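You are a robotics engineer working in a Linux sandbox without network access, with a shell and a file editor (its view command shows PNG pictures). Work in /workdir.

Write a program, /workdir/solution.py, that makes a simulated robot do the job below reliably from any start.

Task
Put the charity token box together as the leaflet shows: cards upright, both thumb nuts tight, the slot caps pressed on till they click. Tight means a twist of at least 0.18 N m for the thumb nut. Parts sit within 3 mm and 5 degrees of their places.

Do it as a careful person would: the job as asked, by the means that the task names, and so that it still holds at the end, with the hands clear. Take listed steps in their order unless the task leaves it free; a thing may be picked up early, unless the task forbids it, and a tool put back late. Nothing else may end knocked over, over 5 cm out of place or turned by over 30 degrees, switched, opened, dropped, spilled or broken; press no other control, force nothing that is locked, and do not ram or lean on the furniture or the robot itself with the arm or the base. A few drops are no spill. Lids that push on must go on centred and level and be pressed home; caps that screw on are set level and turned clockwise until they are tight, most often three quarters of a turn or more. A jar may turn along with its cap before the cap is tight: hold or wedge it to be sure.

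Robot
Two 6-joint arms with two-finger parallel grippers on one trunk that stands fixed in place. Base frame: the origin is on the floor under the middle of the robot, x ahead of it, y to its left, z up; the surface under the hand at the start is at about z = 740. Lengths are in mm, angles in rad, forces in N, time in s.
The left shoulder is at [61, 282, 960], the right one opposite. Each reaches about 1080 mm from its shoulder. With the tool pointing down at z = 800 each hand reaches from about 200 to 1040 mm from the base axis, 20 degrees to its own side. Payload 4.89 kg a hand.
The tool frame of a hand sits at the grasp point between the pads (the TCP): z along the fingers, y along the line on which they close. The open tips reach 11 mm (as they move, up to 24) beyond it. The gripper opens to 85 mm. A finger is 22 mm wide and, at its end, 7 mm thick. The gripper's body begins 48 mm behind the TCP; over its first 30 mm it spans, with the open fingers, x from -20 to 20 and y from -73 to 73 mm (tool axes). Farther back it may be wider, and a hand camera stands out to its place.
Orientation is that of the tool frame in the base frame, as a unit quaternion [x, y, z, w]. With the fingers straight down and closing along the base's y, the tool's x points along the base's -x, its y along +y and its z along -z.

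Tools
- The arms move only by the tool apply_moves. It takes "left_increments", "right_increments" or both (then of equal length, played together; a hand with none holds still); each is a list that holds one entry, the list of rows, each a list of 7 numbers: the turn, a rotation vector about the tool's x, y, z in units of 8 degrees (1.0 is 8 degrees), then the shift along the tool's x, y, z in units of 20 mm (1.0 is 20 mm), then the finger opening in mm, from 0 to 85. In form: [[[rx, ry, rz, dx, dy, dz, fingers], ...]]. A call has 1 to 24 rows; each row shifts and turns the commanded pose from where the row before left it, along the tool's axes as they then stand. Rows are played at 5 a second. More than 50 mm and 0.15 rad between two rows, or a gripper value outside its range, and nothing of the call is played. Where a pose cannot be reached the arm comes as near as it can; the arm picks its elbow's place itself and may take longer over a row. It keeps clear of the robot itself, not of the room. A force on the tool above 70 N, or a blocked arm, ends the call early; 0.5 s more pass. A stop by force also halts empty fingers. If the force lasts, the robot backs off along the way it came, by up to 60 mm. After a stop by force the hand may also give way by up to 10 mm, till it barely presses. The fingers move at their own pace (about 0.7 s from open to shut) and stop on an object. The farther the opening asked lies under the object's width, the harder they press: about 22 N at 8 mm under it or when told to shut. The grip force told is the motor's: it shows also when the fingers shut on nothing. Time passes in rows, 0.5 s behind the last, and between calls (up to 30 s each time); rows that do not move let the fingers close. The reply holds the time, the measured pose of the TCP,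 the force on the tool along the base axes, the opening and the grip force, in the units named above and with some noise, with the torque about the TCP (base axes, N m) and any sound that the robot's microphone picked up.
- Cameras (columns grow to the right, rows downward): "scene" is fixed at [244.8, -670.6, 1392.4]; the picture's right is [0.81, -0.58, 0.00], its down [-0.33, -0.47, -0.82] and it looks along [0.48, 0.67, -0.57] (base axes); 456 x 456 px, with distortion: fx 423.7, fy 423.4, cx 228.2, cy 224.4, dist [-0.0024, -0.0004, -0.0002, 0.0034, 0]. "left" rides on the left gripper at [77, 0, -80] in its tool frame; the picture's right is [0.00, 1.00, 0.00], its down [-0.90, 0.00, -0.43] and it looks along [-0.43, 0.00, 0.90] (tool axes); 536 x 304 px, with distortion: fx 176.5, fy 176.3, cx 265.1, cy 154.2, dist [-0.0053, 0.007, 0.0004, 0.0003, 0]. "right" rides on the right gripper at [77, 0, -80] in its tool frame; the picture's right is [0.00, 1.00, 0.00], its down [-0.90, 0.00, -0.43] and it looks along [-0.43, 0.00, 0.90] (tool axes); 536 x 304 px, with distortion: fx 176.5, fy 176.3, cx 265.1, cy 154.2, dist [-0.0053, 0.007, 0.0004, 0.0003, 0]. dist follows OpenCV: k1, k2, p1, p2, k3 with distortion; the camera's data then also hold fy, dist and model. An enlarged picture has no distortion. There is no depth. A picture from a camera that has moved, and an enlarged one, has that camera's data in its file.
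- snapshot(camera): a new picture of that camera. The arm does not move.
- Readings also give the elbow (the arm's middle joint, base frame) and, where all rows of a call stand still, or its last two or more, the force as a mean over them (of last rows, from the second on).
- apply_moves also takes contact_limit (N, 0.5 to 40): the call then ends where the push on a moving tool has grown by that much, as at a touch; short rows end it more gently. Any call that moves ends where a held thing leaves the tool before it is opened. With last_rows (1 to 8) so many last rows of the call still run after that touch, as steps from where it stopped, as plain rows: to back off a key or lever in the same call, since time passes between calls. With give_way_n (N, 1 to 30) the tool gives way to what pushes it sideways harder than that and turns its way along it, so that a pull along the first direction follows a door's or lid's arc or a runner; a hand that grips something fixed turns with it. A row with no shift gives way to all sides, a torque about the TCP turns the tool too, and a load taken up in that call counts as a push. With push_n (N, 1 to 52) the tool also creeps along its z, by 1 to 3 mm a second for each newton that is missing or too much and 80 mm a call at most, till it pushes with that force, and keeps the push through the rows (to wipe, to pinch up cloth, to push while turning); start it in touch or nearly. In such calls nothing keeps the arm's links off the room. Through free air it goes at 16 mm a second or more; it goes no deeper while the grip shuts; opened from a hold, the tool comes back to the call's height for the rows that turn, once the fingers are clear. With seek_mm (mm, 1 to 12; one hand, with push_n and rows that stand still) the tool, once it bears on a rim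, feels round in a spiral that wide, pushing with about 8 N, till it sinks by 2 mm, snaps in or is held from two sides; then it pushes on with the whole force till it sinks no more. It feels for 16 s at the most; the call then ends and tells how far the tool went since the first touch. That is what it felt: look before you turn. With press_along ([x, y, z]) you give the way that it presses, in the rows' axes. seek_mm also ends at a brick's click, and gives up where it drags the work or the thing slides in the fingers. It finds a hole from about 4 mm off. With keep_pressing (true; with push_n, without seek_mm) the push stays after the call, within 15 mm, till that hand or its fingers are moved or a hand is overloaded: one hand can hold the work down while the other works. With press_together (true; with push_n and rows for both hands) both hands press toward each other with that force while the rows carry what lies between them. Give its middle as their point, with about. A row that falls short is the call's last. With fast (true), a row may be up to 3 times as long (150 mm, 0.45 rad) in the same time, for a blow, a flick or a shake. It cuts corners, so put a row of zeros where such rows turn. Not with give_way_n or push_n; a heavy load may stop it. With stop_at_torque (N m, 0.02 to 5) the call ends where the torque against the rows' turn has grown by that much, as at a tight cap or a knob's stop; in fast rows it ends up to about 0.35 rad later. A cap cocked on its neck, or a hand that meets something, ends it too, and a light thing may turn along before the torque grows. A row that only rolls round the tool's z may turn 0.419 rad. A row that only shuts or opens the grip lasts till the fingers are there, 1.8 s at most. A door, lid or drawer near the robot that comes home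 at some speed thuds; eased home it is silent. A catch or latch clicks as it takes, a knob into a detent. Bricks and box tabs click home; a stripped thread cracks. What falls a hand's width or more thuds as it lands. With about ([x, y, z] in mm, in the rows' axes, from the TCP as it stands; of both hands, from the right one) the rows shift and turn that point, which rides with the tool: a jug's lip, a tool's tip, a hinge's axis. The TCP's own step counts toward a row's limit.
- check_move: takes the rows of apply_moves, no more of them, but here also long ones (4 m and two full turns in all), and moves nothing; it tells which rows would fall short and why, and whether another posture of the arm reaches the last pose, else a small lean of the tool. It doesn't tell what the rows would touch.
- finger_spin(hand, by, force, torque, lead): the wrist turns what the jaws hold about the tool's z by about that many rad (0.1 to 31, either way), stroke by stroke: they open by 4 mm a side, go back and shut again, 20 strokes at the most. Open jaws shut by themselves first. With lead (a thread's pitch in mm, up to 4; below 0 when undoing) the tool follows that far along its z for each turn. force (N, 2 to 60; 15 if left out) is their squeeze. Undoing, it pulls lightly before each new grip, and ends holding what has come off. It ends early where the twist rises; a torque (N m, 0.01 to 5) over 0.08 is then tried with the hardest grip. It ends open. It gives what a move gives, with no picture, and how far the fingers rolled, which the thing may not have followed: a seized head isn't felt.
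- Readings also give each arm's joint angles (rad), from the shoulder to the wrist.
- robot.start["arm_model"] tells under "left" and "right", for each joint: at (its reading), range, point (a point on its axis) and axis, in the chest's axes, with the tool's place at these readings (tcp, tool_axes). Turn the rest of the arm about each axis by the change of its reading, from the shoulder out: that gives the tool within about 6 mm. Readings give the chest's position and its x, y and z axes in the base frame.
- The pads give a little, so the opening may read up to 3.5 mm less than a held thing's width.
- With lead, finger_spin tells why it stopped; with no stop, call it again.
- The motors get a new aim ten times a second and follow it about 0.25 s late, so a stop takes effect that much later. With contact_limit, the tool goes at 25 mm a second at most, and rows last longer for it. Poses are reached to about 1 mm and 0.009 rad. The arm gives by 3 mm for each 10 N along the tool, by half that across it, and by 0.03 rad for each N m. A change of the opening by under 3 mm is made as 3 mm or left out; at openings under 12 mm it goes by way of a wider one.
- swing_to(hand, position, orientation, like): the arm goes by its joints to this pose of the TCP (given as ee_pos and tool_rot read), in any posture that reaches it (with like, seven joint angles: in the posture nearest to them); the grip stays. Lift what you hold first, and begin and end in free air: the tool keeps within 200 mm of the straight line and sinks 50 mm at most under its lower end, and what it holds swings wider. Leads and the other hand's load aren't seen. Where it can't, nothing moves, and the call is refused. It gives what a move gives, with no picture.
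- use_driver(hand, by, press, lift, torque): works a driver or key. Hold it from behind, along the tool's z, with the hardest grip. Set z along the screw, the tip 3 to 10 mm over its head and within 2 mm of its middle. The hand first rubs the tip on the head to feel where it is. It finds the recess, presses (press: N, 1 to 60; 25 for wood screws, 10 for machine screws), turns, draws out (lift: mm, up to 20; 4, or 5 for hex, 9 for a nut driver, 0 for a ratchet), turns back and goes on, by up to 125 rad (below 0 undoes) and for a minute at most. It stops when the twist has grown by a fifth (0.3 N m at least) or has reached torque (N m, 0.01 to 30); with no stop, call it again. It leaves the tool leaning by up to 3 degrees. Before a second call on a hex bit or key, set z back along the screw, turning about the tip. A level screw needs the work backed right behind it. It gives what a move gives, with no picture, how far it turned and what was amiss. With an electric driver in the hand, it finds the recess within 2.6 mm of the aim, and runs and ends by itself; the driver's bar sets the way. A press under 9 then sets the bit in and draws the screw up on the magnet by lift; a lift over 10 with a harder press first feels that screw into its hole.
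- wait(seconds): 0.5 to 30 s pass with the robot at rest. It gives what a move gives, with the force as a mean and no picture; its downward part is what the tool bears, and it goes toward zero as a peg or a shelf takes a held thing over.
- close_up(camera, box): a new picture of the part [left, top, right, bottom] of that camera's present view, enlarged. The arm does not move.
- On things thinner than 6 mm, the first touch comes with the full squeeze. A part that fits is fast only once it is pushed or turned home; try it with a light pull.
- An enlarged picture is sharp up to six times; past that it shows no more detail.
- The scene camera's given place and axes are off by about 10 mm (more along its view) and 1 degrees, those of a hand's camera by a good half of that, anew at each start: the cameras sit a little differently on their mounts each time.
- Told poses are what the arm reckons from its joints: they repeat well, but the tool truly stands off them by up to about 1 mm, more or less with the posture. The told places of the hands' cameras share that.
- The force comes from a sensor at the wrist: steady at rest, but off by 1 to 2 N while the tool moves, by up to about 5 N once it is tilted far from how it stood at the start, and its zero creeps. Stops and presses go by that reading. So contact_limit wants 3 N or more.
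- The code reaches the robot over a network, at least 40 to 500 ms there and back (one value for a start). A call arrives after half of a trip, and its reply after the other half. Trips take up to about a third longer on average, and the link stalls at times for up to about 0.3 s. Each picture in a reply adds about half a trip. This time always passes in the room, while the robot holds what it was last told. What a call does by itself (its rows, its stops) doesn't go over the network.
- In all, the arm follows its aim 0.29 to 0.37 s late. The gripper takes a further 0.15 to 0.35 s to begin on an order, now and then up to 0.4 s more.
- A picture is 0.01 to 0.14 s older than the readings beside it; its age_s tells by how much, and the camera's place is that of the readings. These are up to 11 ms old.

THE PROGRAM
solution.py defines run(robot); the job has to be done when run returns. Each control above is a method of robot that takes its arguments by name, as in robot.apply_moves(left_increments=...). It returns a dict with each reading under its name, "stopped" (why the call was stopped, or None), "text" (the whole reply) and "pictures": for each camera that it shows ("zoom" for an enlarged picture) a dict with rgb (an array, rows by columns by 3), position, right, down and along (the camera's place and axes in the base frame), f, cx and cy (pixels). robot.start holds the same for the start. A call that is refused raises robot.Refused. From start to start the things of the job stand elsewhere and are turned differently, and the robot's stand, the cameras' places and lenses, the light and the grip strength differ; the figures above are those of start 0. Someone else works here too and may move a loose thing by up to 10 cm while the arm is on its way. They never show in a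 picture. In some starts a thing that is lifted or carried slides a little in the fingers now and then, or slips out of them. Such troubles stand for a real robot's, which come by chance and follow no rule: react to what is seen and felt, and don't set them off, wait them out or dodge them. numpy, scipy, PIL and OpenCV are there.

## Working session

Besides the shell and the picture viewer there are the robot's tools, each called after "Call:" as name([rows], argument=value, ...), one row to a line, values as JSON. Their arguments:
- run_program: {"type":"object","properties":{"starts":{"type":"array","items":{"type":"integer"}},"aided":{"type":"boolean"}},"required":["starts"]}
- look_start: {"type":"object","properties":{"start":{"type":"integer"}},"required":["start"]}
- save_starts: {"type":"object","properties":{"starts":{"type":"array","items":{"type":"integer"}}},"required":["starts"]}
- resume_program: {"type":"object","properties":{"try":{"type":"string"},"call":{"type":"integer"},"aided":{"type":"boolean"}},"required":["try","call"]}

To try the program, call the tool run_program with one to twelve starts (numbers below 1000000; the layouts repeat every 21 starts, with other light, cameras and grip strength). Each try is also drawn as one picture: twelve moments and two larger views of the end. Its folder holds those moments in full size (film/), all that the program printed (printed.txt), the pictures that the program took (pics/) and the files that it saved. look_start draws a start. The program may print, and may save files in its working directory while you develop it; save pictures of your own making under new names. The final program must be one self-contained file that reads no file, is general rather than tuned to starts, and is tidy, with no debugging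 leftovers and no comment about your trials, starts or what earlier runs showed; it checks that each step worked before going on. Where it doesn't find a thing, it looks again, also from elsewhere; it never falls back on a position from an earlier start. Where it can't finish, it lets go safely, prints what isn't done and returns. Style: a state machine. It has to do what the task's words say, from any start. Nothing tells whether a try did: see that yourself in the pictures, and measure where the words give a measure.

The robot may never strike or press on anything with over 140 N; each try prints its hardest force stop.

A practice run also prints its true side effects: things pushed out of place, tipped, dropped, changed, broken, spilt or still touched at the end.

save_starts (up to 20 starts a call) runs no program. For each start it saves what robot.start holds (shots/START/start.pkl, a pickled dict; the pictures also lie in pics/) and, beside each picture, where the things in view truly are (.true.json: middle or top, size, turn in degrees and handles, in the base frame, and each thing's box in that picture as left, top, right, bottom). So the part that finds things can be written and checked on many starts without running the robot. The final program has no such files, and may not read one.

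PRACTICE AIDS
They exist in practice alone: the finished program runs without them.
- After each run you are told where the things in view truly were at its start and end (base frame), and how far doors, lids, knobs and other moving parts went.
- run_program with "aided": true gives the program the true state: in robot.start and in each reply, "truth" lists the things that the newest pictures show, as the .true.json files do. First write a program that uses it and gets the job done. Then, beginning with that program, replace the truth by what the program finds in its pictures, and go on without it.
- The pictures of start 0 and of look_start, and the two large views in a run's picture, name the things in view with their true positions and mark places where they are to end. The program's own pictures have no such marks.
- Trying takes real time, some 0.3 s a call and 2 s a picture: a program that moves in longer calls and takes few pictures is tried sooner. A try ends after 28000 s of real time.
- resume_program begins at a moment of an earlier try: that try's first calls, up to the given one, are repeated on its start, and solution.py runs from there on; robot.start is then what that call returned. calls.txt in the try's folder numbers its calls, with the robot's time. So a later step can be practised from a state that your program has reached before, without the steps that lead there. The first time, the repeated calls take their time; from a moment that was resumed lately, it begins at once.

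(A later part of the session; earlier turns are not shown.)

```bash
cd /workdir/dev; cat src/p4_vision.py
```

```text
# ------------------------------------------------------------------------------------ vision

CELL = 2.0      # side of a cell in maps of the table, whose rows run along y and columns along x
MAP_SIZE = (int((AREA[1] - AREA[0]) / CELL), int((AREA[3] - AREA[2]) / CELL))
MAP_ORIGIN = np.array([AREA[0], AREA[2]])


def fill(image, corners, value):
    corners = np.clip(corners[hull(corners)], -1e4, 1e4)
    cv2.fillConvexPoly(image, np.int32(np.round(corners * 16)), value, shift=4)


def disc(radius):
    return cv2.getStructuringElement(cv2.MORPH_ELLIPSE, (2 * int(radius) + 1,) * 2)


def sample(image, pixels):
    pixels = np.float32(pixels)
    return cv2.remap(image, pixels[..., 0], pixels[..., 1], cv2.INTER_LINEAR,
                     borderMode=cv2.BORDER_REPLICATE)


class View:
    """An enlarged picture of a hand camera."""

    def __init__(self, arm, picture):
        self.arm, self.tool, self.opening = arm, arm.pose, arm.read("opening")
        self.rgb = np.float32(picture["rgb"])
        axes = np.transpose([picture["right"], picture["down"], picture["along"]])
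        self.told = Pose(picture["position"], turn(rotvec(axes)))
        self.f = picture["f"]
        self.centre = np.array([picture["cx"], picture["cy"]]) - 0.5
        self.free = self.unhidden()
        self.tones = None

    @property
    def camera(self):
        return self.told @ self.arm.mount

    def project(self, points):
        rays = self.camera.inverse()(points)
        return rays[..., :2] / np.maximum(rays[..., 2:], 1) * self.f + self.centre

    def scale(self, points):
        """Pixels to a millimetre at the points."""
        return self.f / np.maximum(self.camera.inverse()(points)[..., 2], 20)

    def shows(self, point):
        return sample(self.free, self.project(point)[None, None])[0, 0] > 0.9

    def unhidden(self):
        """1 where the picture is not taken up by the hand itself."""
        free = np.ones(self.rgb.shape[:2], np.float32)
        for ranges in finger_blocks(self.opening) + BODY_BLOCKS[:2]:
            fill(free, self.project(self.tool(block(*ranges))), 0)
        free[[0, -1]] = free[:, [0, -1]] = 0
        return cv2.erode(free, disc(3 + self.f / 100))

    def without(self, solids):
        """The same view with what the solids cover left out."""
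        view, covered = copy(self), np.zeros_like(self.free)
        for corners in solids:
            fill(covered, self.project(corners), 1)
        view.free = self.free * (1 - cv2.dilate(covered, disc(5)))
        return view

    def from_above(self, image, height):
        """The image as a map of the level at that height."""
        axes = self.camera.R.T
        origin = axes @ (np.r_[MAP_ORIGIN, height] - self.camera.p)
        lens = np.array([[self.f, 0, self.centre[0]], [0, self.f, self.centre[1]], [0, 0, 1]])
        return cv2.warpPerspective(image, lens @ np.c_[axes[:, :2] * CELL, origin], MAP_SIZE,
                                   flags=cv2.INTER_LINEAR | cv2.WARP_INVERSE_MAP)

    def mask(self, colour):
        """1 where the picture has the colour."""
        if self.tones is None:
            r, g, b = np.log(cv2.GaussianBlur(self.rgb, (0, 0), 1) + 6).transpose(2, 0, 1)
            tones = np.dstack([r - g, b - g, (r + g + b) / 3])
            spots = self.project(block(range(660, 1080, 8), range(-500, 560, 8), [TABLE]))[None]
            table = sample(tones, spots)[sample(self.free, spots) > 0.9]
            if len(table):
                warm = table[:, 0] - table[:, 1]
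                tones -= np.median(table[abs(warm - np.percentile(warm, 70)) < 0.06], axis=0)
            self.tones = tones.transpose(2, 0, 1)
        mask = np.uint8(COLOURS[colour][0](*self.tones))
        if colour in ("clear", "white"):    # the table shows through tubes and the plate's holes
            mask = cv2.morphologyEx(cv2.morphologyEx(mask, cv2.MORPH_OPEN, disc(1)),
                                    cv2.MORPH_CLOSE, disc(self.f / 14))
        return np.float32(mask)

    def trace(self, contour, pose):
        """The contour's points in sight, their outward normals and how many points it has."""
        corners = contour.points
        if not contour.face:
            corners = corners[hull(self.project(pose(corners)))]
        corners = np.r_[corners, corners[:1]]
        pixels = self.project(pose(corners))
        sides = np.diff(pixels, axis=0)
        lengths = np.linalg.norm(sides, axis=1) + 1e-9
        run = np.r_[0, np.cumsum(lengths)]
        count = int(np.clip(run[-1] / 5, 8, 300))
        at = (np.arange(count) + 0.5) * run[-1] / count
        side = np.searchsorted(run, at) - 1
        share = ((at - run[side]) / lengths[side])[:, None]
        points = corners[side] * (1 - share) + corners[side + 1] * share
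        winding = np.sign(cv2.contourArea(np.float32(pixels), oriented=True))
        normals = sides[side, ::-1] * [1, -1] / lengths[side, None] * winding * contour.sign
        view = self if contour.beside is None else self.without([pose(contour.beside)])
        seen = sample(view.free, self.project(pose(points))[None])[0] > 0.9
        if contour.face:
            sight = pose.inverse()(self.camera.p) - points
            seen &= contour.face * sight[:, 2] > 0.25 * np.linalg.norm(sight, axis=1)
        return points[seen], normals[seen], count

    def edges(self, pixels, normals, tint, reach):
        """Where the tint falls off along each normal within reach, and whether it does."""
        offsets = np.arange(-np.ceil(reach) - 4, np.ceil(reach) + 4.1, 0.5)
        lines = pixels[:, None] + offsets[:, None] * normals[:, None]
        aside = (normals[:, ::-1] * [1.3, -1.3])[:, None]
        profile = np.mean([sample(self.rgb, lines + k * aside) for k in (-1, 0, 1)], axis=0)
        fall = -8 * ndimage.gaussian_filter1d(np.log(profile + 6) @ tint, 2.5, axis=1, order=1)
        each = np.arange(len(pixels))
        near = np.where(abs(offsets) <= reach, 1 - 0.5 * (offsets / reach) ** 2, 0)
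        rough = np.argmax(np.sqrt(np.maximum(fall, 0)) * near, axis=1)
        slope = ndimage.gaussian_filter1d(profile, 2, axis=1, order=1)
        change = np.einsum("nsc,nc->ns", slope, slope[each, rough])
        window = abs(np.arange(len(offsets)) - rough[:, None]) <= 4
        peak = np.clip(np.argmax(np.where(window, change, -np.inf), axis=1), 1, len(offsets) - 2)
        before, top, after = (change[each, peak + k] for k in (-1, 0, 1))
        bend = np.minimum(before - 2 * top + after, -1e-9)
        shift = offsets[peak] + np.clip(0.25 * (before - after) / bend, -0.5, 0.5)
        found = (fall[each, rough] > 0.22) & (top >= before) & (top >= after)
        return pixels + shift[:, None] * normals, found


SURE = 0.5                                      # share of matching contour that confirms a fit
ON_TABLE = (30, 30, 0.05, 1e-4, 1e-4, 0.3)      # how far shifts and turns may be off in a fit
FREE = (10, 10, 10, 0.3, 0.3, 0.3)


def fit(views, shape, colour, guess, reach, slack=ON_TABLE, frame=None, calibrate=None):
    """Moves the guess till the shape's contours lie on the pictures' edges.

    The edges are sought up to `reach` mm away. `slack` holds the spread of the guess along and
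    about the axes of `frame`. With an arm as `calibrate`, its camera's mount is fitted as well.
    Returns the pose and the share of the contours in sight that found an edge.
    """
    frame = frame or Pose(guess.p)
    slack = np.r_[slack, [15, 15, 15, 0.02, 0.02, 0.02] if calibrate else []]
    local, mount = frame.inverse() @ guess, calibrate.mount if calibrate else None

    def posed(x):
        change = x * slack
        if calibrate:
            calibrate.mount = mount @ Pose(change[6:9], turn(change[9:]))
        return frame @ Pose(change[:3], turn(change[3:6])) @ local

    def misses(x):
        pose = posed(x)
        return np.concatenate([np.sum((view.project(pose(points)) - edges) * normals, axis=1)
                               for view, points, edges, normals in matches])

    x = np.zeros(len(slack))
    for distance in (reach, reach, reach / 2, reach / 4, 0, 0):
        pose, matches, found, scales, whole = posed(x), [], [], [], 0
        for view in views:
            traces = [view.trace(contour, pose) for contour in shape.contours]
            if any(len(points) for points, _, _ in traces):
                whole += sum(count for _, _, count in traces)
            for contour, (points, normals, _) in zip(shape.contours, traces):
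                if len(points):
                    scale = view.scale(pose(points))
                    edges, good = view.edges(view.project(pose(points)), normals,
                                             contour.tint or COLOURS[colour][1],
                                             np.clip(distance * scale.mean(), 3, 50))
                    matches.append((view, points, edges, normals))
                    found.append(good)
                    scales.append(scale)
        if not matches:
            return guess, 0.0
        found, scales = np.concatenate(found), np.concatenate(scales)
        spread = np.hypot(0.5, 0.2 * scales)
        for width in (distance / 2, distance / 4, distance / 8):
            miss = misses(x)
            slopes = np.transpose([misses(x + 1e-3 * e) - miss for e in np.eye(len(x))]) / 1e-3
            weight = found / (1 + (miss / np.hypot(spread, width * scales)) ** 2) ** 2
            weighted = slopes.T * weight / (2 * spread) ** 2
            x -= np.linalg.solve(weighted @ slopes + np.eye(len(x)), weighted @ miss + x)
    return posed(x), np.sum(found & (abs(misses(x)) < 2.5 * spread)) / max(len(found), 0.3 * whole)


def footprint(views, colour, heights):
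    """A map of where the views show the colour at all the heights, and one of what they see."""
    hits = seen = 0
    for view in views:
        mask = view.mask(colour)
        visible = np.min([view.from_above(view.free, z) for z in heights], axis=0) > 0.9
        hits += visible * np.min([view.from_above(mask, z) for z in heights], axis=0)
        seen += visible
    return np.float32(hits / np.maximum(seen, 1)), np.float32(seen > 0)


def table_top(views):
    """A map of the table top."""
    bare = np.uint8(footprint(views, "table", [TABLE])[0] > 0.6)
    labels, count = ndimage.label(cv2.morphologyEx(bare, cv2.MORPH_OPEN, disc(4)))
    table = np.zeros_like(bare)
    if count:
        largest = 1 + np.argmax(np.bincount(labels.ravel())[1:])
        fill(table, np.argwhere(labels == largest)[:, ::-1], 1)
    return table > 0


def likely_places(views, on_table, shape, colour, count=6):
    """The places on the table where the colour best fills the shape's outline, best first."""
    low = max(shape.rest + 0.2 * shape.height, 20 * (shape is CARD))
    hits, seen = footprint(views, colour, TABLE + np.array([low, shape.rest + 0.9 * shape.height]))
    radius = np.linalg.norm(shape.outline, axis=1).max()
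    half = int(radius / CELL) + 8
    left, top, width, height = cv2.boundingRect(np.uint8(on_table & (hits > 0.3)))
    if not width:
        return []
    corner = np.maximum([left - 8, top - 8], 0)
    crop = np.s_[corner[1]:top + height + 8, corner[0]:left + width + 8]
    hits, seen = (hits * on_table)[crop], seen[crop]
    yaws = [0.0] if shape.round else np.linspace(0, np.pi, 30, endpoint=False)
    best, best_yaw = np.zeros(hits.shape), np.zeros(hits.shape)
    for yaw in yaws:
        inside = np.zeros((2 * half + 1,) * 2, np.uint8)
        fill(inside, shape.outline @ spin(yaw)[:2, :2].T / CELL + half, 1)
        around = cv2.dilate(inside, disc(6)) - cv2.dilate(inside, disc(2))
        means = []
        for stencil in (np.float32(inside), np.float32(around)):
            total, sight = (cv2.filter2D(image, -1, stencil / stencil.sum(),
                                         borderType=cv2.BORDER_CONSTANT) for image in (hits, seen))
            means.append(total / np.maximum(sight, 0.7))
        score = means[0] - means[1]
        best_yaw[score > best] = yaw
        best = np.maximum(best, score)
    places = []
    while len(places) < count and best.max() > 0.15:
        row, column = np.unravel_index(np.argmax(best), best.shape)
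        middle = MAP_ORIGIN + CELL * (corner + [column, row])
        places.append(Pose([*middle, TABLE + shape.rest], spin(best_yaw[row, column])))
        cv2.circle(best, (int(column), int(row)), int(min(1.2 * radius, 50) / CELL), 0, -1)
    return places


def shades(views, points):
    """The colours in which each view shows those of the points that it sees."""
    spots = [(view, view.project(points)[None]) for view in views]
    colours = [sample(view.rgb, at)[sample(view.free, at) > 0.9] for view, at in spots]
    return [seen for seen in colours if len(seen)] or [np.full((1, 3), 255.0)]


def oriented(views, shape, pose):
    """The pose, turned so that the shape's slots or print lie where the pictures show them."""
    def darkness(points):
        return -np.concatenate(shades(views, points)).max(axis=1).mean()

    def ink(points):
        return sum(np.abs(np.diff(np.log(seen + 6), axis=0)).sum() / len(points)
                   for seen in shades(views, points))

    if shape is CAP:
        mark, rating = block(range(-14, 15, 2), [0], [CAP.height * (pose.R[2, 2] > 0)]), darkness
        turns = np.outer(deg(range(0, 180, 4)), UP)
    elif shape is BASE:
        along = np.add.outer([*ROW.values()], range(-20, 21, 4)).ravel()
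        mark, rating, turns = block(along, [CARD_LINE], [RIM - 2]), darkness, [0 * UP, np.pi * UP]
    elif shape is CARD:
        lines, blank = (block([0], heights, range(-17, 18))[:, [2, 0, 1]]
                        for heights in ([24, 26, 28, 37, 39, 41], range(7, 18, 2)))
        mark, turns = np.stack([lines, blank]), np.outer(range(4), [0, np.pi / 2, 0])
        def rating(points):
            return ink(points[0]) - ink(points[1])
    else:
        return pose
    return max((pose @ shape.turned(by) for by in turns), key=lambda turned: rating(turned(mark)))


def find(views, table, shape, colour):
    """All the poses at which the views show such a part standing on the table, surest first."""
    found = []
    for guess in likely_places(views, table, shape, colour):
        pose, _ = fit(views, shape, colour, guess, 10)
        pose = pose if shape is CARD else oriented(views, shape, pose)
        found.append(fit(views, shape, colour, pose, 3))
    return [pose for pose, support in sorted(found, key=lambda f: -f[1]) if support >= SURE]



def tumbled(views, shape, colour, near):
    """The pose near a point of the table, at any attitude, that best fills the colour's patches."""
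    random, count = np.random.default_rng(0), 2400
    rim = shape.corners[::4 if shape.round else 1] - shape.middle
    points = np.r_[0.95 * rim, 0.8 * rim, 0.5 * rim]
    masks = [cv2.GaussianBlur((2 * view.mask(colour) - 1) * view.free, (0, 0), 2) for view in views]
    p = near + random.uniform([-25, -25, 0], [25, 25, 60], (count, 3))
    R = Rotation.from_quat(random.normal(size=(count, 4))).as_matrix()
    if shape is PLATE:
        R = turn(np.outer(random.uniform(0, np.pi, count), UP))
    for scatter in np.geomspace(12, 1, 9):
        world = points @ R.transpose(0, 2, 1) + p[:, None]
        score = 0
        for view, mask in zip(views, masks):
            pixels = view.project(world)
            about = (pixels - pixels.mean(axis=1, keepdims=True)) / view.scale(p)[:, None, None]
            area = np.sqrt(np.abs(np.linalg.det(about.transpose(0, 2, 1) @ about)))
            score = score + area * sample(mask, pixels).mean(axis=1)
        score[world[..., 2].min(axis=1) < TABLE - 3] = -np.inf
        best = np.argsort(-score)[np.arange(count) % 80]
        noise = random.normal(size=(2, count, 3)) * np.linspace(0, scatter, count)[:, None]
        p = p[best] + noise[0] / 2
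        R = turn(noise[1] / np.linalg.norm(rim, axis=1).max()) @ R[best]
    return Pose(p[0], R[0]) @ Pose(-shape.middle)


def settled(shape, pose):
    """The pose, laid squarely on the table where it nearly lies so."""
    ups = [UP] + ([pose.R[2] * [1, 1, 0]] if shape.round else [*np.eye(3)[:2]])
    by = min((swing(pose.R @ up * side, UP) for up in ups for side in (1, -1) if up @ up > 0.5),
             key=np.linalg.norm)
    level = pose @ shape.turned(by @ pose.R)
    gap = level(shape.corners)[:, 2].min() - TABLE
    return level.raised(-gap) if np.linalg.norm(by) < deg(6) and gap < 2.5 else pose


def find_fallen(views, shape, colour, near):
    """The pose of a part near a point of the table however it lies, and how sure that is."""
    rough = tumbled(views, shape, colour, near)
    guesses = [rough, rough @ shape.turned([np.pi, 0, 0])]
    if shape not in (NUT, CAP):     # the others' contours are the same either way up
        guesses = [min(guesses, key=lambda guess: guess.tilt)]
    if shape.round:
        guesses += [guess @ shape.turned(swing(UP, np.sign(guess.R[2, 2]) * guess.R[2]))
                    for guess in guesses]
    found = []
    for pose in guesses:
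        for reach in (8, 3):
            pose, support = fit(views, shape, colour, oriented(views, shape, pose), reach, FREE,
                                Pose(pose(shape.middle)))
        sunk = pose(shape.corners)[:, 2].min() < TABLE - 4
        found.append((settled(shape, pose), support - 0.2 * sunk))
    return max(found, key=lambda f: f[1])
```

```bash
cd /workdir/dev; cat src/p5_plan.py; cat probe.py
```

```text
# ---------------------------------------------------------------------------------- planning

LEANS = deg(np.arange(-45, 46, 5))      # of the tool about its closing axis
TAKE_GAP, LEAVE_GAP = 18.0, 10.0        # how much wider than the part the jaws open


def cells(points):
    """Row and column in the maps of the table for points."""
    index = np.int32(np.round((points[..., :2] - MAP_ORIGIN) / CELL))
    return np.clip(index[..., 1], 0, MAP_SIZE[1] - 1), np.clip(index[..., 0], 0, MAP_SIZE[0] - 1)


class Relief:
    """How high things stand on the table, and how near to them a hand would come."""

    MARGINS = ((14, 4.0), (8, 8.0), (4, 25.0), (2, np.inf))     # a gap, the cost of having less

    def __init__(self, ground, solids):
        self.heights = ground.copy()
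        for corners in sorted(solids, key=lambda c: c[:, 2].max()):
            fill(self.heights, (corners[:, :2] - MAP_ORIGIN) / CELL, corners[:, 2].max())
        self.widened = [cv2.dilate(self.heights, disc(gap / CELL)) for gap, _ in self.MARGINS]
        self.for_wrist = cv2.dilate(self.heights, disc(46 / CELL)) + 48

    def hand_cost(self, points):
        where = cells(points)
        return sum(np.where(np.any(points[..., 2] < heights[where] + 2, axis=-1), cost, 0)
                   for heights, (_, cost) in zip(self.widened, self.MARGINS))

    def wrist_cost(self, joints, shoulder):
        chain = [*joints, joints[2] + 0.3 * (shoulder - joints[2])]
        points = np.stack([a + t * (b - a) for a, b in zip(chain, chain[1:])
                           for t in np.linspace(0, 1, 7)], axis=-2)
        gap = np.min(points[..., 2] - self.for_wrist[cells(points)], axis=-1)
        return np.where(gap < 0, np.inf, np.maximum(20 - gap, 0) / 2)


@cache
def grips(shape, hold):
    """Tool poses in the part's frame by lean and yaw, and what each lean costs."""
    poses, costs = [], []
    for lean in LEANS:
        tip = hold.depth + 11 * abs(np.sin(lean))
        covered = min(shape.height - tip, 35 * np.cos(lean))
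        R = turn([0, -lean, 0]) @ DOWN
        tool = Pose([covered / 2 * np.tan(lean), 0, tip] - fingertip(hold.width) * R[:, 2], R)
        poses.append([Pose(R=spin(2 * np.pi * k / hold.yaws))
                      @ Pose([hold.offset, 0, 0], spin(hold.yaw)) @ tool for k in range(hold.yaws)])
        costs.append(abs(np.degrees(lean)) + 3 * max(0, 10 - covered) + abs(hold.offset))
    return poses, np.array(costs)[:, None]


def grip_costs(arm, shape, hold, pose, relief, gap, lift):
    """What it costs the arm to have each of the grips on the part there; inf where it can't."""
    poses = grips(shape, hold)[0]
    p = pose(np.array([[grip.p for grip in row] for row in poses]))
    R = pose.R @ np.array([[grip.R for grip in row] for row in poses])
    stretch = np.maximum(arm.stretch(p, R), arm.stretch(p + lift * UP, R))
    joints, roll = arm.posture(p, R)
    costs = (np.maximum(stretch - arm.STRETCH + 12, 0) / 3 + stretch / 200 + abs(roll)
             + relief.wrist_cost(joints, arm.shoulder))
    costs[(stretch > arm.STRETCH) | (abs(roll) > arm.ROLL)] = np.inf
    able = np.isfinite(costs)
    fingers = hand_points(hold.width)
    hand = np.r_[hand_points(hold.width + gap), fingers[fingers[:, 2] > 0]]
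    costs[able] += relief.hand_cost(hand @ R[able].transpose(0, 2, 1) + p[able][:, None])
    return costs


@dataclass
class Plan:
    cost: float
    arm: Arm
    part: Part
    hold: Hold
    grip: Pose      # the tool in the part's frame
    turn: Pose      # the part in the frame of its goal, by its symmetry
    goal: Pose
    place: Place = None     # none where the part only goes to a free spot


class Planner:
    """Chooses the arm and the grip that take a part from where it is to a goal."""

    def __init__(self, arms, relief, part, pose=None):
        self.relief, self.part, shape = relief, part, part.shape
        self.picks = {(arm, hold): grips(shape, hold)[1]
                      + grip_costs(arm, shape, hold, pose or part.pose, relief, TAKE_GAP, 12)
                      for arm in arms for hold in shape.holds}
        self.picks = {way: costs for way, costs in self.picks.items() if np.isfinite(costs).any()}

    def towards(self, goal, place=None):
        shape, best = self.part.shape, None
        for (arm, hold), pick in self.picks.items():
            lift = shape.entry + 12 if place else 12
            leave = grip_costs(arm, shape, hold, goal, self.relief, LEAVE_GAP, lift)
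            if place:
                leave[abs(LEANS) > shape.lean] = np.inf
            for k in range(0, hold.yaws, 1 if shape.round or not place else hold.yaws // 2):
                total = pick + np.roll(leave, -k, axis=1)
                lean, yaw = np.unravel_index(np.argmin(total), total.shape)
                if total[lean, yaw] < (best.cost if best else np.inf):
                    best = Plan(total[lean, yaw], arm, self.part, hold,
                                grips(shape, hold)[0][lean][yaw],
                                Pose(R=spin(2 * np.pi * k / hold.yaws)), goal, place)
        return best


def free_spots(shape, relief, table):
    """Poses on bare table with room for the part, the roomiest and nearest first."""
    room = CELL * ndimage.distance_transform_edt(table & (relief.heights <= TABLE))
    rim = np.vstack([np.linspace(a, b, 12 if shape is PLATE else 1)
                     for a, b in zip(shape.outline, np.roll(shape.outline, 1, axis=0))])
    spots = []
    for middle in block(range(600, 900, 20), range(-440, 560, 20), [TABLE]):
        for yaw in deg(np.arange(0, 180, 30 if shape is PLATE else 180)):
            pose = Pose(middle, spin(yaw))
            gap = room[cells(pose(prism(np.r_[rim, rim / 2], 0)))].min()
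            if gap >= 22:
                distance = np.hypot(middle[0] - 600, 0.6 * middle[1])
                spots.append((distance - 4 * min(gap, 60), pose))
    return [pose for _, pose in sorted(spots, key=lambda spot: spot[0])]



# ======================================================================== dev probe (not final)
import pickle as _pk, time as _time, traceback as _tb, os as _os
np.set_printoptions(precision=2, suppress=True, linewidth=200)
_LOG = None; _S = dict(n=0, job=None, truth={}, fits=[], views=[], quiet=0)
def _log(*a): print(*a, file=_LOG, flush=True)
_call = Link.call
def _lcall(self, name, **k):
    _S['n'] += 1
    t0 = _time.time(); s0 = self.reading['time_s']
    r = _call(self, name, **k)
    a = _S.setdefault('cost', {}).setdefault(name + ('+' + sorted(k)[-1] if 'push_n' in k else ''), [0, 0, 0]); a[0] += 1; a[1] += round(_time.time() - t0); a[2] += round(self.reading['time_s'] - s0)
    if r.get('truth'): _S['truth'] = r['truth']
    side = k.get('hand') or ('left' if 'left_increments' in k else 'right')
    if name != 'close_up' and (r.get('stopped') or r.get('heard') or name != 'apply_moves' or len(k) > 1):
        extra = ' | '.join(l for l in r['text'].split('\n') if not l.startswith(('time_s', 'left_', 'right_', 'chest', 'left joints', 'right joints', 'truth')))
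        extra = extra.replace('the force on the tool changed by as much as was asked; the commanded pose now lies on the row\'s line, as far along as the tool got', 'TOUCH')
        _log(f"    #{_S['n']} {name} t={r['time_s']} {[x for x in k if not x.endswith('increments')]} p={r[side+'_ee_pos']} F={r[side+'_force']} T={r[side+'_torque']} op={r[side+'_opening']} {extra[:400]}")
    return r
Link.call = _lcall
_vinit = View.__init__
def _vi(self, arm, picture):
    _vinit(self, arm, picture); self.n = _S['n']; self.idx = len(_S['views'])
    _S['views'].append(dict(n=self.n, side=arm.side, pic={**picture, 'rgb': cv2.imencode('.jpg', np.uint8(picture['rgb']), [cv2.IMWRITE_JPEG_QUALITY, 99, cv2.IMWRITE_JPEG_SAMPLING_FACTOR, cv2.IMWRITE_JPEG_SAMPLING_FACTOR_444])[1]}, pos=arm.read('ee_pos'), rot=arm.read('tool_rot'), opening=arm.read('opening'), truth=_S['truth'], state=_S.get('state')))
View.__init__ = _vi
_NAMES = {v: k for k, v in list(globals().items()) if isinstance(v, Shape)}
def _rel(a, b, axes=None):
    A = np.eye(3) if axes is None else axes
    return f"d={(a.p - b.p) @ A} r={np.degrees(rotvec(a.R @ b.R.T) @ A)}"
def _true(shape, colour, pose):
    key = {'CARD': colour + ' cause', 'CAP': colour + ' slot', 'TUBE': 'tube', 'NUT': 'nut', 'PLATE': 'plate', 'BASE': 'base', 'RACK': 'rack'}[_NAMES[shape]]
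    c = pose([0, 0, 69.5 if shape is BASE else shape.height / 2]); T = [t for t in _S['truth'] if key in t['name']]
    if not T: return ''
    t = min(T, key=lambda t: np.linalg.norm(c - t['centre']))
    return f" TRUE-est={(t['centre'] - c).round(1)} yaw{np.degrees(wrap(deg(t['yaw']) - pose.yaw, np.pi)) * (not shape.round):.1f} tilt{t['tilt']}"
_fit = fit
def fit(views, shape, colour, guess, reach, slack=ON_TABLE, frame=None, calibrate=None):
    pose, s = _fit(views, shape, colour, guess, reach, slack, frame, calibrate)
    if not _S['quiet']:
        _log(f"    fit {_NAMES[shape]} {colour} #{views[-1].n} sup={s:.2f} at={pose.p} {_rel(pose, guess, frame and frame.R)}{_true(shape, colour, pose)}" + (f" mount {calibrate.mount.p} {rotvec(calibrate.mount.R) * 1e3}" if calibrate else ''))
        _S['fits'].append(dict(views=[v.idx for v in views], shape=_NAMES[shape], colour=colour, guess=(guess.p, guess.R), pose=(pose.p, pose.R), reach=reach, slack=slack, frame=frame and (frame.p, frame.R), support=s, state=_S.get('state')))
    return pose, s
_notice = Job.notice
def _n(self, views, parts):
    before = {p: p.pose for p in parts}; _S['quiet'] += 1
    seen = _notice(self, views, parts); _S['quiet'] -= 1
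    for p in parts:
        if p in seen and before[p] and np.linalg.norm(p.pose.p - before[p].p) > 3: _log(f"    MOVED {_NAMES[p.shape]} {p.colour} {before[p].p} -> {p.pose.p} tilt {np.degrees(p.pose.tilt):.0f}{_true(p.shape, p.colour, p.pose)}")
        if p not in seen and (len(views) > 1 or p is self.plan.part) and (not p.pose or any(v.shows(p.pose.p) for v in views)): _log(f"    UNSEEN {_NAMES[p.shape]} {p.colour} {p.pose and p.pose.p}{p.pose and _true(p.shape, p.colour, p.pose)}")
    return seen
Job.notice = _n
def _wrap(name):
    f = getattr(Job, name)
    def g(self):
        _S['job'] = self; _S['state'] = name; t0 = _time.process_time()
        if name != 'choose': _log(f"  [{name}] #{_S['n']} t={self.link.reading['time_s']}")
        r = f(self)
        if name == 'choose' and self.plan and r and r.__name__ != 'finish':
            p = self.plan; t = p.part.pose @ p.grip
            _log(f"== {p.place.name if p.place else 'RELAY ' + _NAMES[p.part.shape] + ' ' + p.part.colour + ' to ' + str(p.goal.p[:2])} from {p.part.pose.p} {p.arm.side} lean {np.degrees(np.arccos(-t.R[2, 2])):.0f} w {p.hold.width} cost {p.cost:.0f} cpu {_time.process_time() - t0:.1f}")
        if name == 'search' and _S['truth']:
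            key = {'CARD': 'cause', 'CAP': 'slot', 'TUBE': 'tube', 'NUT': 'nut', 'PLATE': 'plate'}[_NAMES[self.plan.part.shape]]
            _log('    TRUTH', [(t['name'], t['centre'], t['yaw'], t['tilt']) for t in _S['truth'] if key in t['name']])
        return r
    g.__name__ = name; setattr(Job, name, g)
for _name in STATES_: _wrap(_name)
_run = run
def run(robot):
    global _LOG
    _LOG = open('log.txt', 'w'); t0 = _time.time()
    try: _run(robot)
    except Exception: _log(_tb.format_exc()); print('CRASH', _tb.format_exc()[-600:])
    j = _S['job']; _log(f"END t={j.link.reading['time_s']} calls={_S['n']} views={len(_S['views'])} real={_time.time() - t0:.0f} cpu={_time.process_time():.0f} undone={[p.name for p in j.places if not p.done]}"); _log('COST', _S['cost'])
    _pk.dump(dict(views=_S['views'], fits=_S['fits'], mounts={a.side: (a.mount.p, a.mount.R) for a in j.arms}, start={k: v for k, v in robot.start.items()}), open('data.pkl', 'wb'))
```

```bash
cd /workdir/dev; cat src/p6_job.py
```

```text
# ------------------------------------------------------------------------------------ the job

IN_HAND = (3.0, 0.7, 3.0, 0.01, 0.08, 0.02)     # how far a held part may be off, in tool axes
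NEARBY = (3.0, 3.0, 3.0, 0.05, 0.05, 0.05)
TIGHTEN_TO = 0.3                                # N m; the job asks for 0.18 at least


class Trouble(Exception):
    """The job can't be finished."""


class Job:
    """The state machine: each state is a method that returns the next state."""

    def __init__(self, robot):
        self.link = Link(robot)
        self.arms = [Arm(self.link, side) for side in ("left", "right")]
        self.places = leaflet()
        self.parts = [Part(place.shape, place.colour) for place in self.places]
        self.base, self.rack = Part(BASE, "green"), Part(RACK, "black")
        self.views = []         # the newest pictures of the whole table
        self.table = None       # map of the table top
        self.ground = None      # map of the heights of what is not a known part
        self.plan = None
        self.held = None        # the part of the plan in the tool frame, while it is held

    def run(self):
        state = self.survey
        while state:
            state = state()

    # ---- what is known

    def loose(self):
        placed = [place.part for place in self.places]
        return [part for part in self.parts if part not in placed]

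    def seat(self, place):
        return self.base.pose @ place.seat

    def relief(self, without=None, finished=False):
        solids = [part.pose(part.shape.corners) for part in self.loose() + [self.rack]
                  if part.pose and part is not without]
        solids += [self.seat(place)(place.shape.corners) for place in self.places
                   if place.part or (finished and place.shape is not CAP)]
        solids.append(self.base.pose(prism(BASE.outline, RIM)))
        solids += [self.base.pose(prism(circle(7, x, TUBE_LINE), STUD_TIP)) for x in STUDS.values()]
        return Relief(self.ground, solids)

    def notice(self, views, parts):
        """Brings the parts' poses up to date from the views and returns the parts seen."""
        seen, missed = [], []
        for part in parts:
            if part.pose and not any(view.shows(part.pose.p) for view in views):
                continue
            pose, support = part.pose and fit(views, part.shape, part.colour, part.pose, 4) or (0, 0)
            if support >= SURE:
                part.pose = pose
            (seen if support >= SURE else missed).append(part)
        for part in missed:
            others = [other.pose for other in self.loose()
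                      if other.pose and other is not part and other.shape is part.shape]
            others += [self.seat(place) for place in self.places if place.part]
            for pose in find(views, self.table, part.shape, part.colour):
                if part is self.base or all(np.linalg.norm((pose.p - other.p)[:2]) > 25
                                            for other in others):
                    part.pose = pose
                    seen.append(part)
                    break
        return seen

    def chart_paper(self):
        """Maps the leaflet, which is white and not the top plate, as an obstacle."""
        paper = np.uint8(footprint(self.views, "white", [TABLE + 10])[0] > 0.6)
        for part in self.parts:
            if part.pose and part.shape is PLATE:
                fill(paper, (part.pose(prism(oblong(340, 100), 0))[:, :2] - MAP_ORIGIN) / CELL, 0)
        paper = cv2.morphologyEx(cv2.morphologyEx(paper, cv2.MORPH_CLOSE, disc(25)),
                                 cv2.MORPH_OPEN, disc(10))
        self.ground = TABLE + 130 * np.float32(paper)

    # ---- moving

    def use(self, arm):
        """Sends the other arm out of the way."""
        for other in self.arms:
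            if other is not arm and np.linalg.norm(other.pose.p - other.home.p) > 30:
                other.travel(other.home)
        return arm

    def view_from(self, arm, point, distance, roll=0.0, lean=0.0, takes_in=None):
        self.use(arm).travel(arm.aloft(arm.viewpoint(point, distance, roll, lean)))
        return arm.look(takes_in)

    def close_view(self, pose, margin=12.0):
        """A picture of the plan's part at that pose."""
        corners = self.plan.part.shape.corners
        grown = corners + margin * np.sign(corners - corners.mean(0))
        return self.plan.arm.look(pose(grown))

    # ---- states

    def survey(self):
        """Takes pictures of the whole table."""
        self.views = []
        for arm in self.arms:
            self.use(arm).asked = 85.0
            for x, y, lean in ((730, 430, 0), (900, 430, 10), (900, 140, 10), (730, 140, 0)):
                arm.travel(Pose([x, 40 + y * arm.sign, 1050], turn([0, -deg(lean), 0]) @ DOWN))
                self.views.append(arm.look())
        return self.take_stock if self.base.pose else self.calibrate

    def calibrate(self):
        """Finds the box's base and fits each camera's mount to views of it from all round."""
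        guesses = likely_places(self.views, table_top(self.views), BASE, "green", 1)
        if not guesses:
            raise Trouble("the box's base is not to be seen")
        pose = guesses[0]
        for arm in reversed(self.arms):
            views = [view for view in self.views if view.arm is arm]
            for roll, distance, lean in ((-135, 300, 0), (-80, 380, 0), (-30, 280, 0),
                                         (30, 310, 25), (80, 380, 0), (135, 300, 0)):
                views.append(self.view_from(arm, pose.p, distance, deg(roll), deg(lean),
                                            pose(prism(oblong(350, 170), 10))))
            for reach in (20, 8):
                pose, support = fit(views, BASE, "green", Pose([*pose.p[:2], TABLE], pose.R), reach,
                                    (30, 30, 0.3, 1e-4, 1e-4, 0.3), calibrate=arm)
            if support < 0.7:
                raise Trouble("the cameras can't be calibrated on the box's base")
        self.base.pose = oriented(views, BASE, Pose([*pose.p[:2], TABLE], pose.R))
        return self.take_stock

    def take_stock(self):
        """Finds all that is loose in the survey."""
        self.table = table_top(self.views)
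        things = [self.base, self.rack] + self.loose()
        seen = self.notice(self.views, things)
        for part in self.loose():
            if part not in seen:
                part.pose = None
        if self.ground is None:
            self.chart_paper()
        return self.choose

    def choose(self):
        """Plans the next move."""
        place = next((place for place in self.places if not place.done), None)
        if not place:
            return self.finish
        place.tries += 1
        if place.tries > 10:
            raise Trouble(f"the {place.name} does not go in")
        self.plan = self.plan_ahead(place) or self.plan_for(place)
        return self.locate if self.plan else self.survey

    def plan_for(self, place, parts=None):
        """The cheapest way to fill the place, by way of a free spot if there is no other."""
        planners = [Planner(self.arms, self.relief(part), part) for part in parts or self.loose()
                    if part.pose and (part.shape, part.colour) == (place.shape, place.colour)]
        plans = [planner.towards(self.seat(place), place) for planner in planners]
        if not any(plans) and place.shape is not CARD:
            plans = [self.plan_relay(planner, place) for planner in planners]
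        return min(filter(None, plans), key=lambda plan: plan.cost, default=None)

    def plan_relay(self, planner, place):
        part, tried = planner.part, []
        for spot in free_spots(part.shape, planner.relief, self.table) if planner.picks else []:
            if any(np.linalg.norm(spot.p - other.p) + 60 * abs(spot.yaw - other.yaw) < 45
                   for other in tried):
                continue
            tried.append(spot)
            plan = planner.towards(spot)
            if plan and Planner(self.arms, planner.relief, part, spot).towards(self.seat(place), place):
                return plan
            if len(tried) > 60:
                break
        return None

    def plan_ahead(self, current):
        """A plan to fetch a nut or cap that the finished box would be in the way of."""
        if current.shape is not TUBE:
            return None
        for place in self.places:
            for part in self.loose():
                if (place.shape in (NUT, CAP) and part.pose
                        and (part.shape, part.colour) == (place.shape, place.colour)
                        and not Planner(self.arms, self.relief(part, finished=True), part).picks):
                    plan = self.plan_relay(Planner(self.arms, self.relief(part), part), place)
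                    if plan:
                        return plan
        return None

    def locate(self):
        """Looks at the part and its neighbours from above, and plans anew if any has moved."""
        arm, part = self.plan.arm, self.plan.part
        before = {other: other.pose for other in [self.rack] + self.loose() if other.pose}
        tool = part.pose @ self.plan.grip
        arm.asked = 85.0
        view = self.view_from(arm, part.pose.p, 340, arm.posture(tool.p, tool.R)[1])
        if part not in self.notice([view], list(before)):
            return self.search
        moved = any(np.linalg.norm(other.pose.p - pose.p) > 5 for other, pose in before.items())
        return self.choose if moved else self.pick

    def search(self):
        """Looks for the part from several sides of where it was, then all over the table."""
        arm, part = self.plan.arm, self.plan.part
        arm.asked = 85.0
        views = [self.view_from(arm, part.pose.p, 400, deg(roll)) for roll in (-80, 0, 80)]
        return self.choose if part in self.notice(views, [self.rack] + self.loose()) else self.survey

    def pick(self):
        """Measures the part from close by, takes it and checks its width."""
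        plan = self.plan
        arm, part, width = plan.arm, plan.part, plan.hold.width
        arm.asked = width + TAKE_GAP
        over = max(40, part.shape.height - plan.hold.depth + 15)
        arm.travel((part.pose @ plan.grip).raised(over))
        pose, support = fit([self.close_view(part.pose)], part.shape, part.colour, part.pose, 5)
        if support < SURE:
            return self.search
        part.pose = pose
        tool = pose @ plan.grip
        arm.move(tool.raised(over - 10))
        if arm.move(tool, step=5, contact_limit=6) or abs(arm.grip(max(width - 12, 0)) - width) > 3:
            arm.grip(width + TAKE_GAP)
            return self.search
        self.held = arm.pose.inverse() @ pose
        arm.load = self.held(part.shape.corners)
        return self.carry if plan.place else self.set_down

    def holding(self):
        return abs(self.plan.arm.read("opening") - self.plan.hold.width) <= 3

    def measure_held(self):
        """Updates how the part sits in the fingers; returns the picture, or None if it is gone."""
        arm, part = self.plan.arm, self.plan.part
        if not self.holding():
            return None
        tool = arm.pose
        view = self.close_view(tool @ self.held, 20)
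        pose, support = fit([view], part.shape, part.colour, tool @ self.held, 5, IN_HAND,
                            tool @ Pose([0, 0, 10]))
        if support >= 0.35:
            self.held = tool.inverse() @ pose
            arm.load = self.held(part.shape.corners)
        return view

    def tool_for(self, goal):
        """The tool's pose that brings the held part to the goal."""
        pose = goal @ self.plan.turn
        tool = pose @ self.held.inverse()
        if self.plan.part.shape.round:
            planned = pose @ self.plan.grip
            tool = Pose(pose.p, spin(wrap(planned.yaw - tool.yaw))) @ tool.shifted(-pose.p)
        return tool

    def dropped(self):
        """The part has left the fingers."""
        arm, part = self.plan.arm, self.plan.part
        part.pose = Pose([*arm.pose(self.held.p)[:2], TABLE + part.shape.rest])
        self.held, arm.load = None, NOTHING
        return self.search

    def let_go(self):
        arm = self.plan.arm
        self.plan.part.pose = arm.pose @ self.held
        arm.grip(self.plan.hold.width + LEAVE_GAP)
        self.held, arm.load = None, NOTHING

    def set_down(self):
        """Stands the part on its free spot."""
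        arm = self.plan.arm
        arm.travel(self.tool_for(self.plan.goal).raised(25))
        if not self.measure_held():
            return self.dropped
        tool = self.tool_for(self.plan.goal)
        arm.move(tool.raised(10))
        arm.move(tool.raised(-6), step=2, contact_limit=4)
        self.let_go()
        self.plan.part.pose = Pose([*self.plan.part.pose.p[:2], TABLE], spin(self.plan.part.pose.yaw))
        return self.choose

    def measure_box(self, view, reach, slack):
        """Updates the box's pose by its base or, once that is on, by its top plate."""
        top = next(place for place in self.places if place.shape is PLATE)
        shape, colour, seat = (PLATE, "white", top.seat) if top.done else (BASE, "green", Pose())
        above = self.places[self.places.index(top) + 1:] if top.done else self.places
        solids = [self.seat(place)(place.shape.corners) for place in above if place.part]
        if self.held:
            solids.append(view.tool(view.arm.load))
        pose, support = fit([view.without(solids)], shape, colour, self.base.pose @ seat, reach,
                            (slack, slack, 0.05, 1e-4, 1e-4, slack / 150))
        if support >= 0.4:
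            self.base.pose = pose @ seat.inverse()
        return support >= 0.4

    def carry(self):
        """Brings the part to the box, measures the box and lines the part up over its place."""
        arm, place = self.plan.arm, self.plan.place
        tool = self.tool_for(self.seat(place))
        aim = self.base.pose([0, -175 if place.shape is PLATE else 0, 10])
        view = self.view_from(arm, aim, 350, arm.posture(tool.p, tool.R)[1],
                              takes_in=self.base.pose(prism(oblong(340, 160), 0, SHOULDER)))
        if not self.holding():
            return self.dropped
        if not self.measure_box(view, 8, 10):
            if not self.notice([view], [self.base]):
                raise Trouble("the box is not where it was")
        arm.travel(self.tool_for(self.seat(place)).raised(place.shape.entry + 16))
        return self.insert

    def insert(self):
        """Lowers the part into its place under a force limit and checks how deep it went."""
        arm, place = self.plan.arm, self.plan.place
        view = self.measure_held()
        if not view:
            return self.dropped
        if place.shape is not PLATE:
            self.measure_box(view, 2, 0.7)
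        tool, entry = self.tool_for(self.seat(place)), place.shape.entry
        for gap in (8, 3):
            arm.move(tool.raised(entry + gap), step=4)
        arm.move(tool.raised(-3), step=2, contact_limit=5)
        allowed = 8.0 if place.shape is NUT else 2.8
        if arm.pose.p[2] - tool.p[2] > allowed and place.shape is not CARD:
            arm.play(np.zeros((3, 6)), push_n=8, seek_mm=3,
                     press_along=[float(v) for v in -arm.pose.R[2]])
        if arm.pose.p[2] - tool.p[2] > allowed:
            arm.move(tool.raised(entry + 12))
            place.tries += 1
            if place.tries > 10:
                raise Trouble(f"the {place.name} does not go in")
            return self.insert
        place.part = self.plan.part
        if place.shape is NUT:
            return self.tighten
        self.let_go()
        return self.check

    def tighten(self):
        """Runs the nut down its stud till the twist says that it is tight."""
        arm = self.plan.arm
        for _ in range(6):
            reply = self.link.call("finger_spin", hand=arm.side, by=25, force=15,
                                   torque=TIGHTEN_TO, lead=1.0)
            if "torque asked for" in reply["text"]:
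                break
        self.held, arm.load, arm.asked = None, NOTHING, 45.0
        return self.check

    def check(self):
        """Looks whether the part sits in its place."""
        arm, place, part = self.plan.arm, self.plan.place, self.plan.part
        arm.move(arm.pose.raised(max(40, part.shape.height - self.plan.hold.depth + 15)))
        arm.grip(85)
        seat = self.seat(place)
        pose, support = fit([self.close_view(seat)], part.shape, part.colour, seat, 4, NEARBY)
        if place.shape is CAP:
            return self.press
        place.done = True
        return self.choose

    def press(self):
        """Pushes the cap home with the shut fingers, till it clicks."""
        arm, place = self.plan.arm, self.plan.place
        top = self.seat(place)([0, 0, CAP.height])
        R = arm.eased(Pose(top + 45 * UP, spin(arm.bearing(top)) @ DOWN)).R
        tool = Pose(top - fingertip(0) * R[:, 2], R)
        arm.grip(0)
        arm.travel(tool.raised(15))
        arm.move(tool.raised(-4), step=2, contact_limit=4)
        self.link.heard.clear()
        arm.play(np.zeros((5, 6)), push_n=48, press_along=[float(v) for v in -arm.pose.R[2]])
        arm.move(tool.raised(20))
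        place.done = True
        return self.choose

    def finish(self):
        self.use(None)


def run(robot):
    job = Job(robot)
    try:
        job.run()
    except Trouble as trouble:
        print("Not done:", trouble)
```

```bash
cd /workdir; ls runs | tr '\n' ' '; cat dev/sum.sh; cat dev/t2.py; cat dev/lib.py; nproc; free -g | head -2
```

```text
002_start1 003_start8 005_start1 006_start1 007_start1 007_start4 007_start8 008_start1 008_start4 008_start8 009_start4 010_start4 011_start4 012_start4 013_start17 013_start7 014_start25 014_start26 014_start29 014_start33 014_start34 014_start40 015_start25 016_start25 016_start26 017_start0 017_start1 017_start10 017_start11 017_start2 017_start3 017_start4 017_start5 017_start6 017_start7 017_start8 017_start9 018_start21 018_start23 018_start27 018_start33 018_start35 018_start37 #!/bin/bash
# sum.sh NNN : what was unusual in each run of the batch
for d in /workdir/runs/$1_*; do echo "#### $(basename $d) $(cat $d/printed.txt | head -3)"; grep -E "MOVED|UNSEEN|RELAY|TRUTH|\[(search|dropped|recover|give_up)\]|heard: [^s]|stopped in row [0-9]+ \([a-z]+ hand\): ([^Ti]|it[^ ]|it [^s])|Traceback|Error|^END" $d/log.txt | cut -c1-${2:-200} | head -${3:-12}; done
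"offline: detection on the stored surveys, then the plans for the whole job"
from lib import *
class FR:
    def __init__(s,start): s.start=start
for f in sorted(glob.glob('runs/01[34]*/data.pkl')):
    D,arms,V=load(f); t0=time.time()
    for s,(p,R) in pickle.load(open(f.replace('data','mount'),'rb')).items(): arms[s].mount=Pose(p,R)
    J=Job(FR(D['start'])); J.views=[v for v in V if v.tag=='survey']
    J.take_stock(); out=f"{f[5:16]} {time.time()-t0:.1f}s base {np.degrees(J.base.pose.yaw):.0f} rack {J.rack.pose and J.rack.pose.p[:2].round()} missing {[p.colour for p in J.parts if not p.pose]} paper {np.argwhere(J.ground>800).min(0)[1]*2+520 if J.ground.max()>800 else None}"
    print(out); out=''
    while True:
        t0=time.time(); st=J.choose()
        if st.__name__!='locate': out+=' => '+st.__name__; break
        p=J.plan; t=p.part.pose@p.grip; lean=np.degrees(np.arccos(-t.R[2,2]))
        out+=f" {p.place.name.split()[-1][:2] if p.place else 'RELAY'}{'' if p.place else ':'+p.part.colour+str(p.goal.p[:2].astype(int))}{p.arm.side[0].upper()}{lean:.0f}({p.cost:.0f}{',%.0fs'%(time.time()-t0) if time.time()-t0>2 else ''})"
        if p.place: p.place.part=p.part; p.place.done=True
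        else: p.part.pose=p.goal@p.turn
    print('  ',out)
import sys,glob,pickle,time
src=''.join(open(f).read() for f in sorted(glob.glob('/workdir/dev/src/p*.py')))
open('/tmp/sol.py','w').write(src); sys.path.insert(0,'/tmp')
from sol import *
import sol
from PIL import Image
np.set_printoptions(precision=2,suppress=True,linewidth=170)
class FA:
    def __init__(s,side): s.side=side; s.mount=Pose()
    def read(s,n): return s.op
def mkview(arm,v):
    if v['pic']['rgb'].ndim<3: v['pic']['rgb']=cv2.imdecode(v['pic']['rgb'],1)
    arm.pose=Pose(v['pos'],Rotation.from_quat(v['rot']).as_matrix()); arm.op=v['opening']; w=View(arm,v['pic']); w.tag=v.get('tag'); return w
def load(f):
    D=pickle.load(open(f,'rb')); arms={s:FA(s) for s in('left','right')}
    return D,arms,[mkview(arms[v['side']],v) for v in D['views']]
def draw(view,items,k=1):
    im=cv2.resize(np.uint8(view.rgb),None,fx=k,fy=k,interpolation=cv2.INTER_CUBIC)
    im[cv2.resize(view.free,None,fx=k,fy=k)<.5]//=2
    for shape,colour,pose in items:
        for c in shape.contours:
            pts,n,_=view.trace(c,pose)
            if not len(pts): continue
            px=view.project(pose(pts)); e,g=view.edges(px,n,c.tint or COLOURS[colour][1],3)
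            sp=np.hypot(.5,.2*view.scale(pose(pts)))
            for p,q,gg,s in zip(px,e,g,sp):
                cv2.circle(im,tuple(np.int32(np.round(((p+.5)*k-.5)*16))),12,(0,255,0) if gg and np.linalg.norm(p-q)<2.5*s else (255,0,255),-1,cv2.LINE_AA,4)
    return im
def sheet(ims,out,cols=3):
    h=max(i.shape[0] for i in ims); w=max(i.shape[1] for i in ims); M=np.zeros((h*((len(ims)+cols-1)//cols),w*cols,3),np.uint8)
    for i,im in enumerate(ims): M[i//cols*h:i//cols*h+im.shape[0],i%cols*w:i%cols*w+im.shape[1]]=im
    Image.fromarray(M).save(out)
def drops(pattern='runs/018_*'):
    """(run, state, views, wide view, truth) for each dropped part that stayed on the table"""
    out=[]
    for d in sorted(glob.glob('/workdir/'+pattern)):
        D,arms,views=load(d+'/data.pkl')
        for s,(p,R) in D['mounts'].items(): arms[s].mount=Pose(p,R)
        G={}
        for k,v in enumerate(D['views']):
            if isinstance(v['state'],tuple): G.setdefault(v['state'][1],[]).append(k)
        for i,ks in G.items():
            st=D['views'][ks[0]]['state']; t=st[4]
            T=[q for q in D['views'][ks[-1]]['truth'] if q['name']==t['name']]
            if 735<t['centre'][2]<860 and T:
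                t2=min(T,key=lambda q:np.linalg.norm(np.subtract(q['centre'],t['centre'])))
                out.append(dict(run=d[-11:],shape=st[2],colour=st[3],t=t2,drift=np.linalg.norm(np.subtract(t2['centre'],t['centre'])),views=[views[k] for k in ks[:4]],wide=views[ks[0]-1],survey=views[:8],truth=D['views'][ks[-1]]['truth']))
    return out
2
               total        used        free      shared  buff/cache   available
Mem:               3           0           3           0           0           3
```

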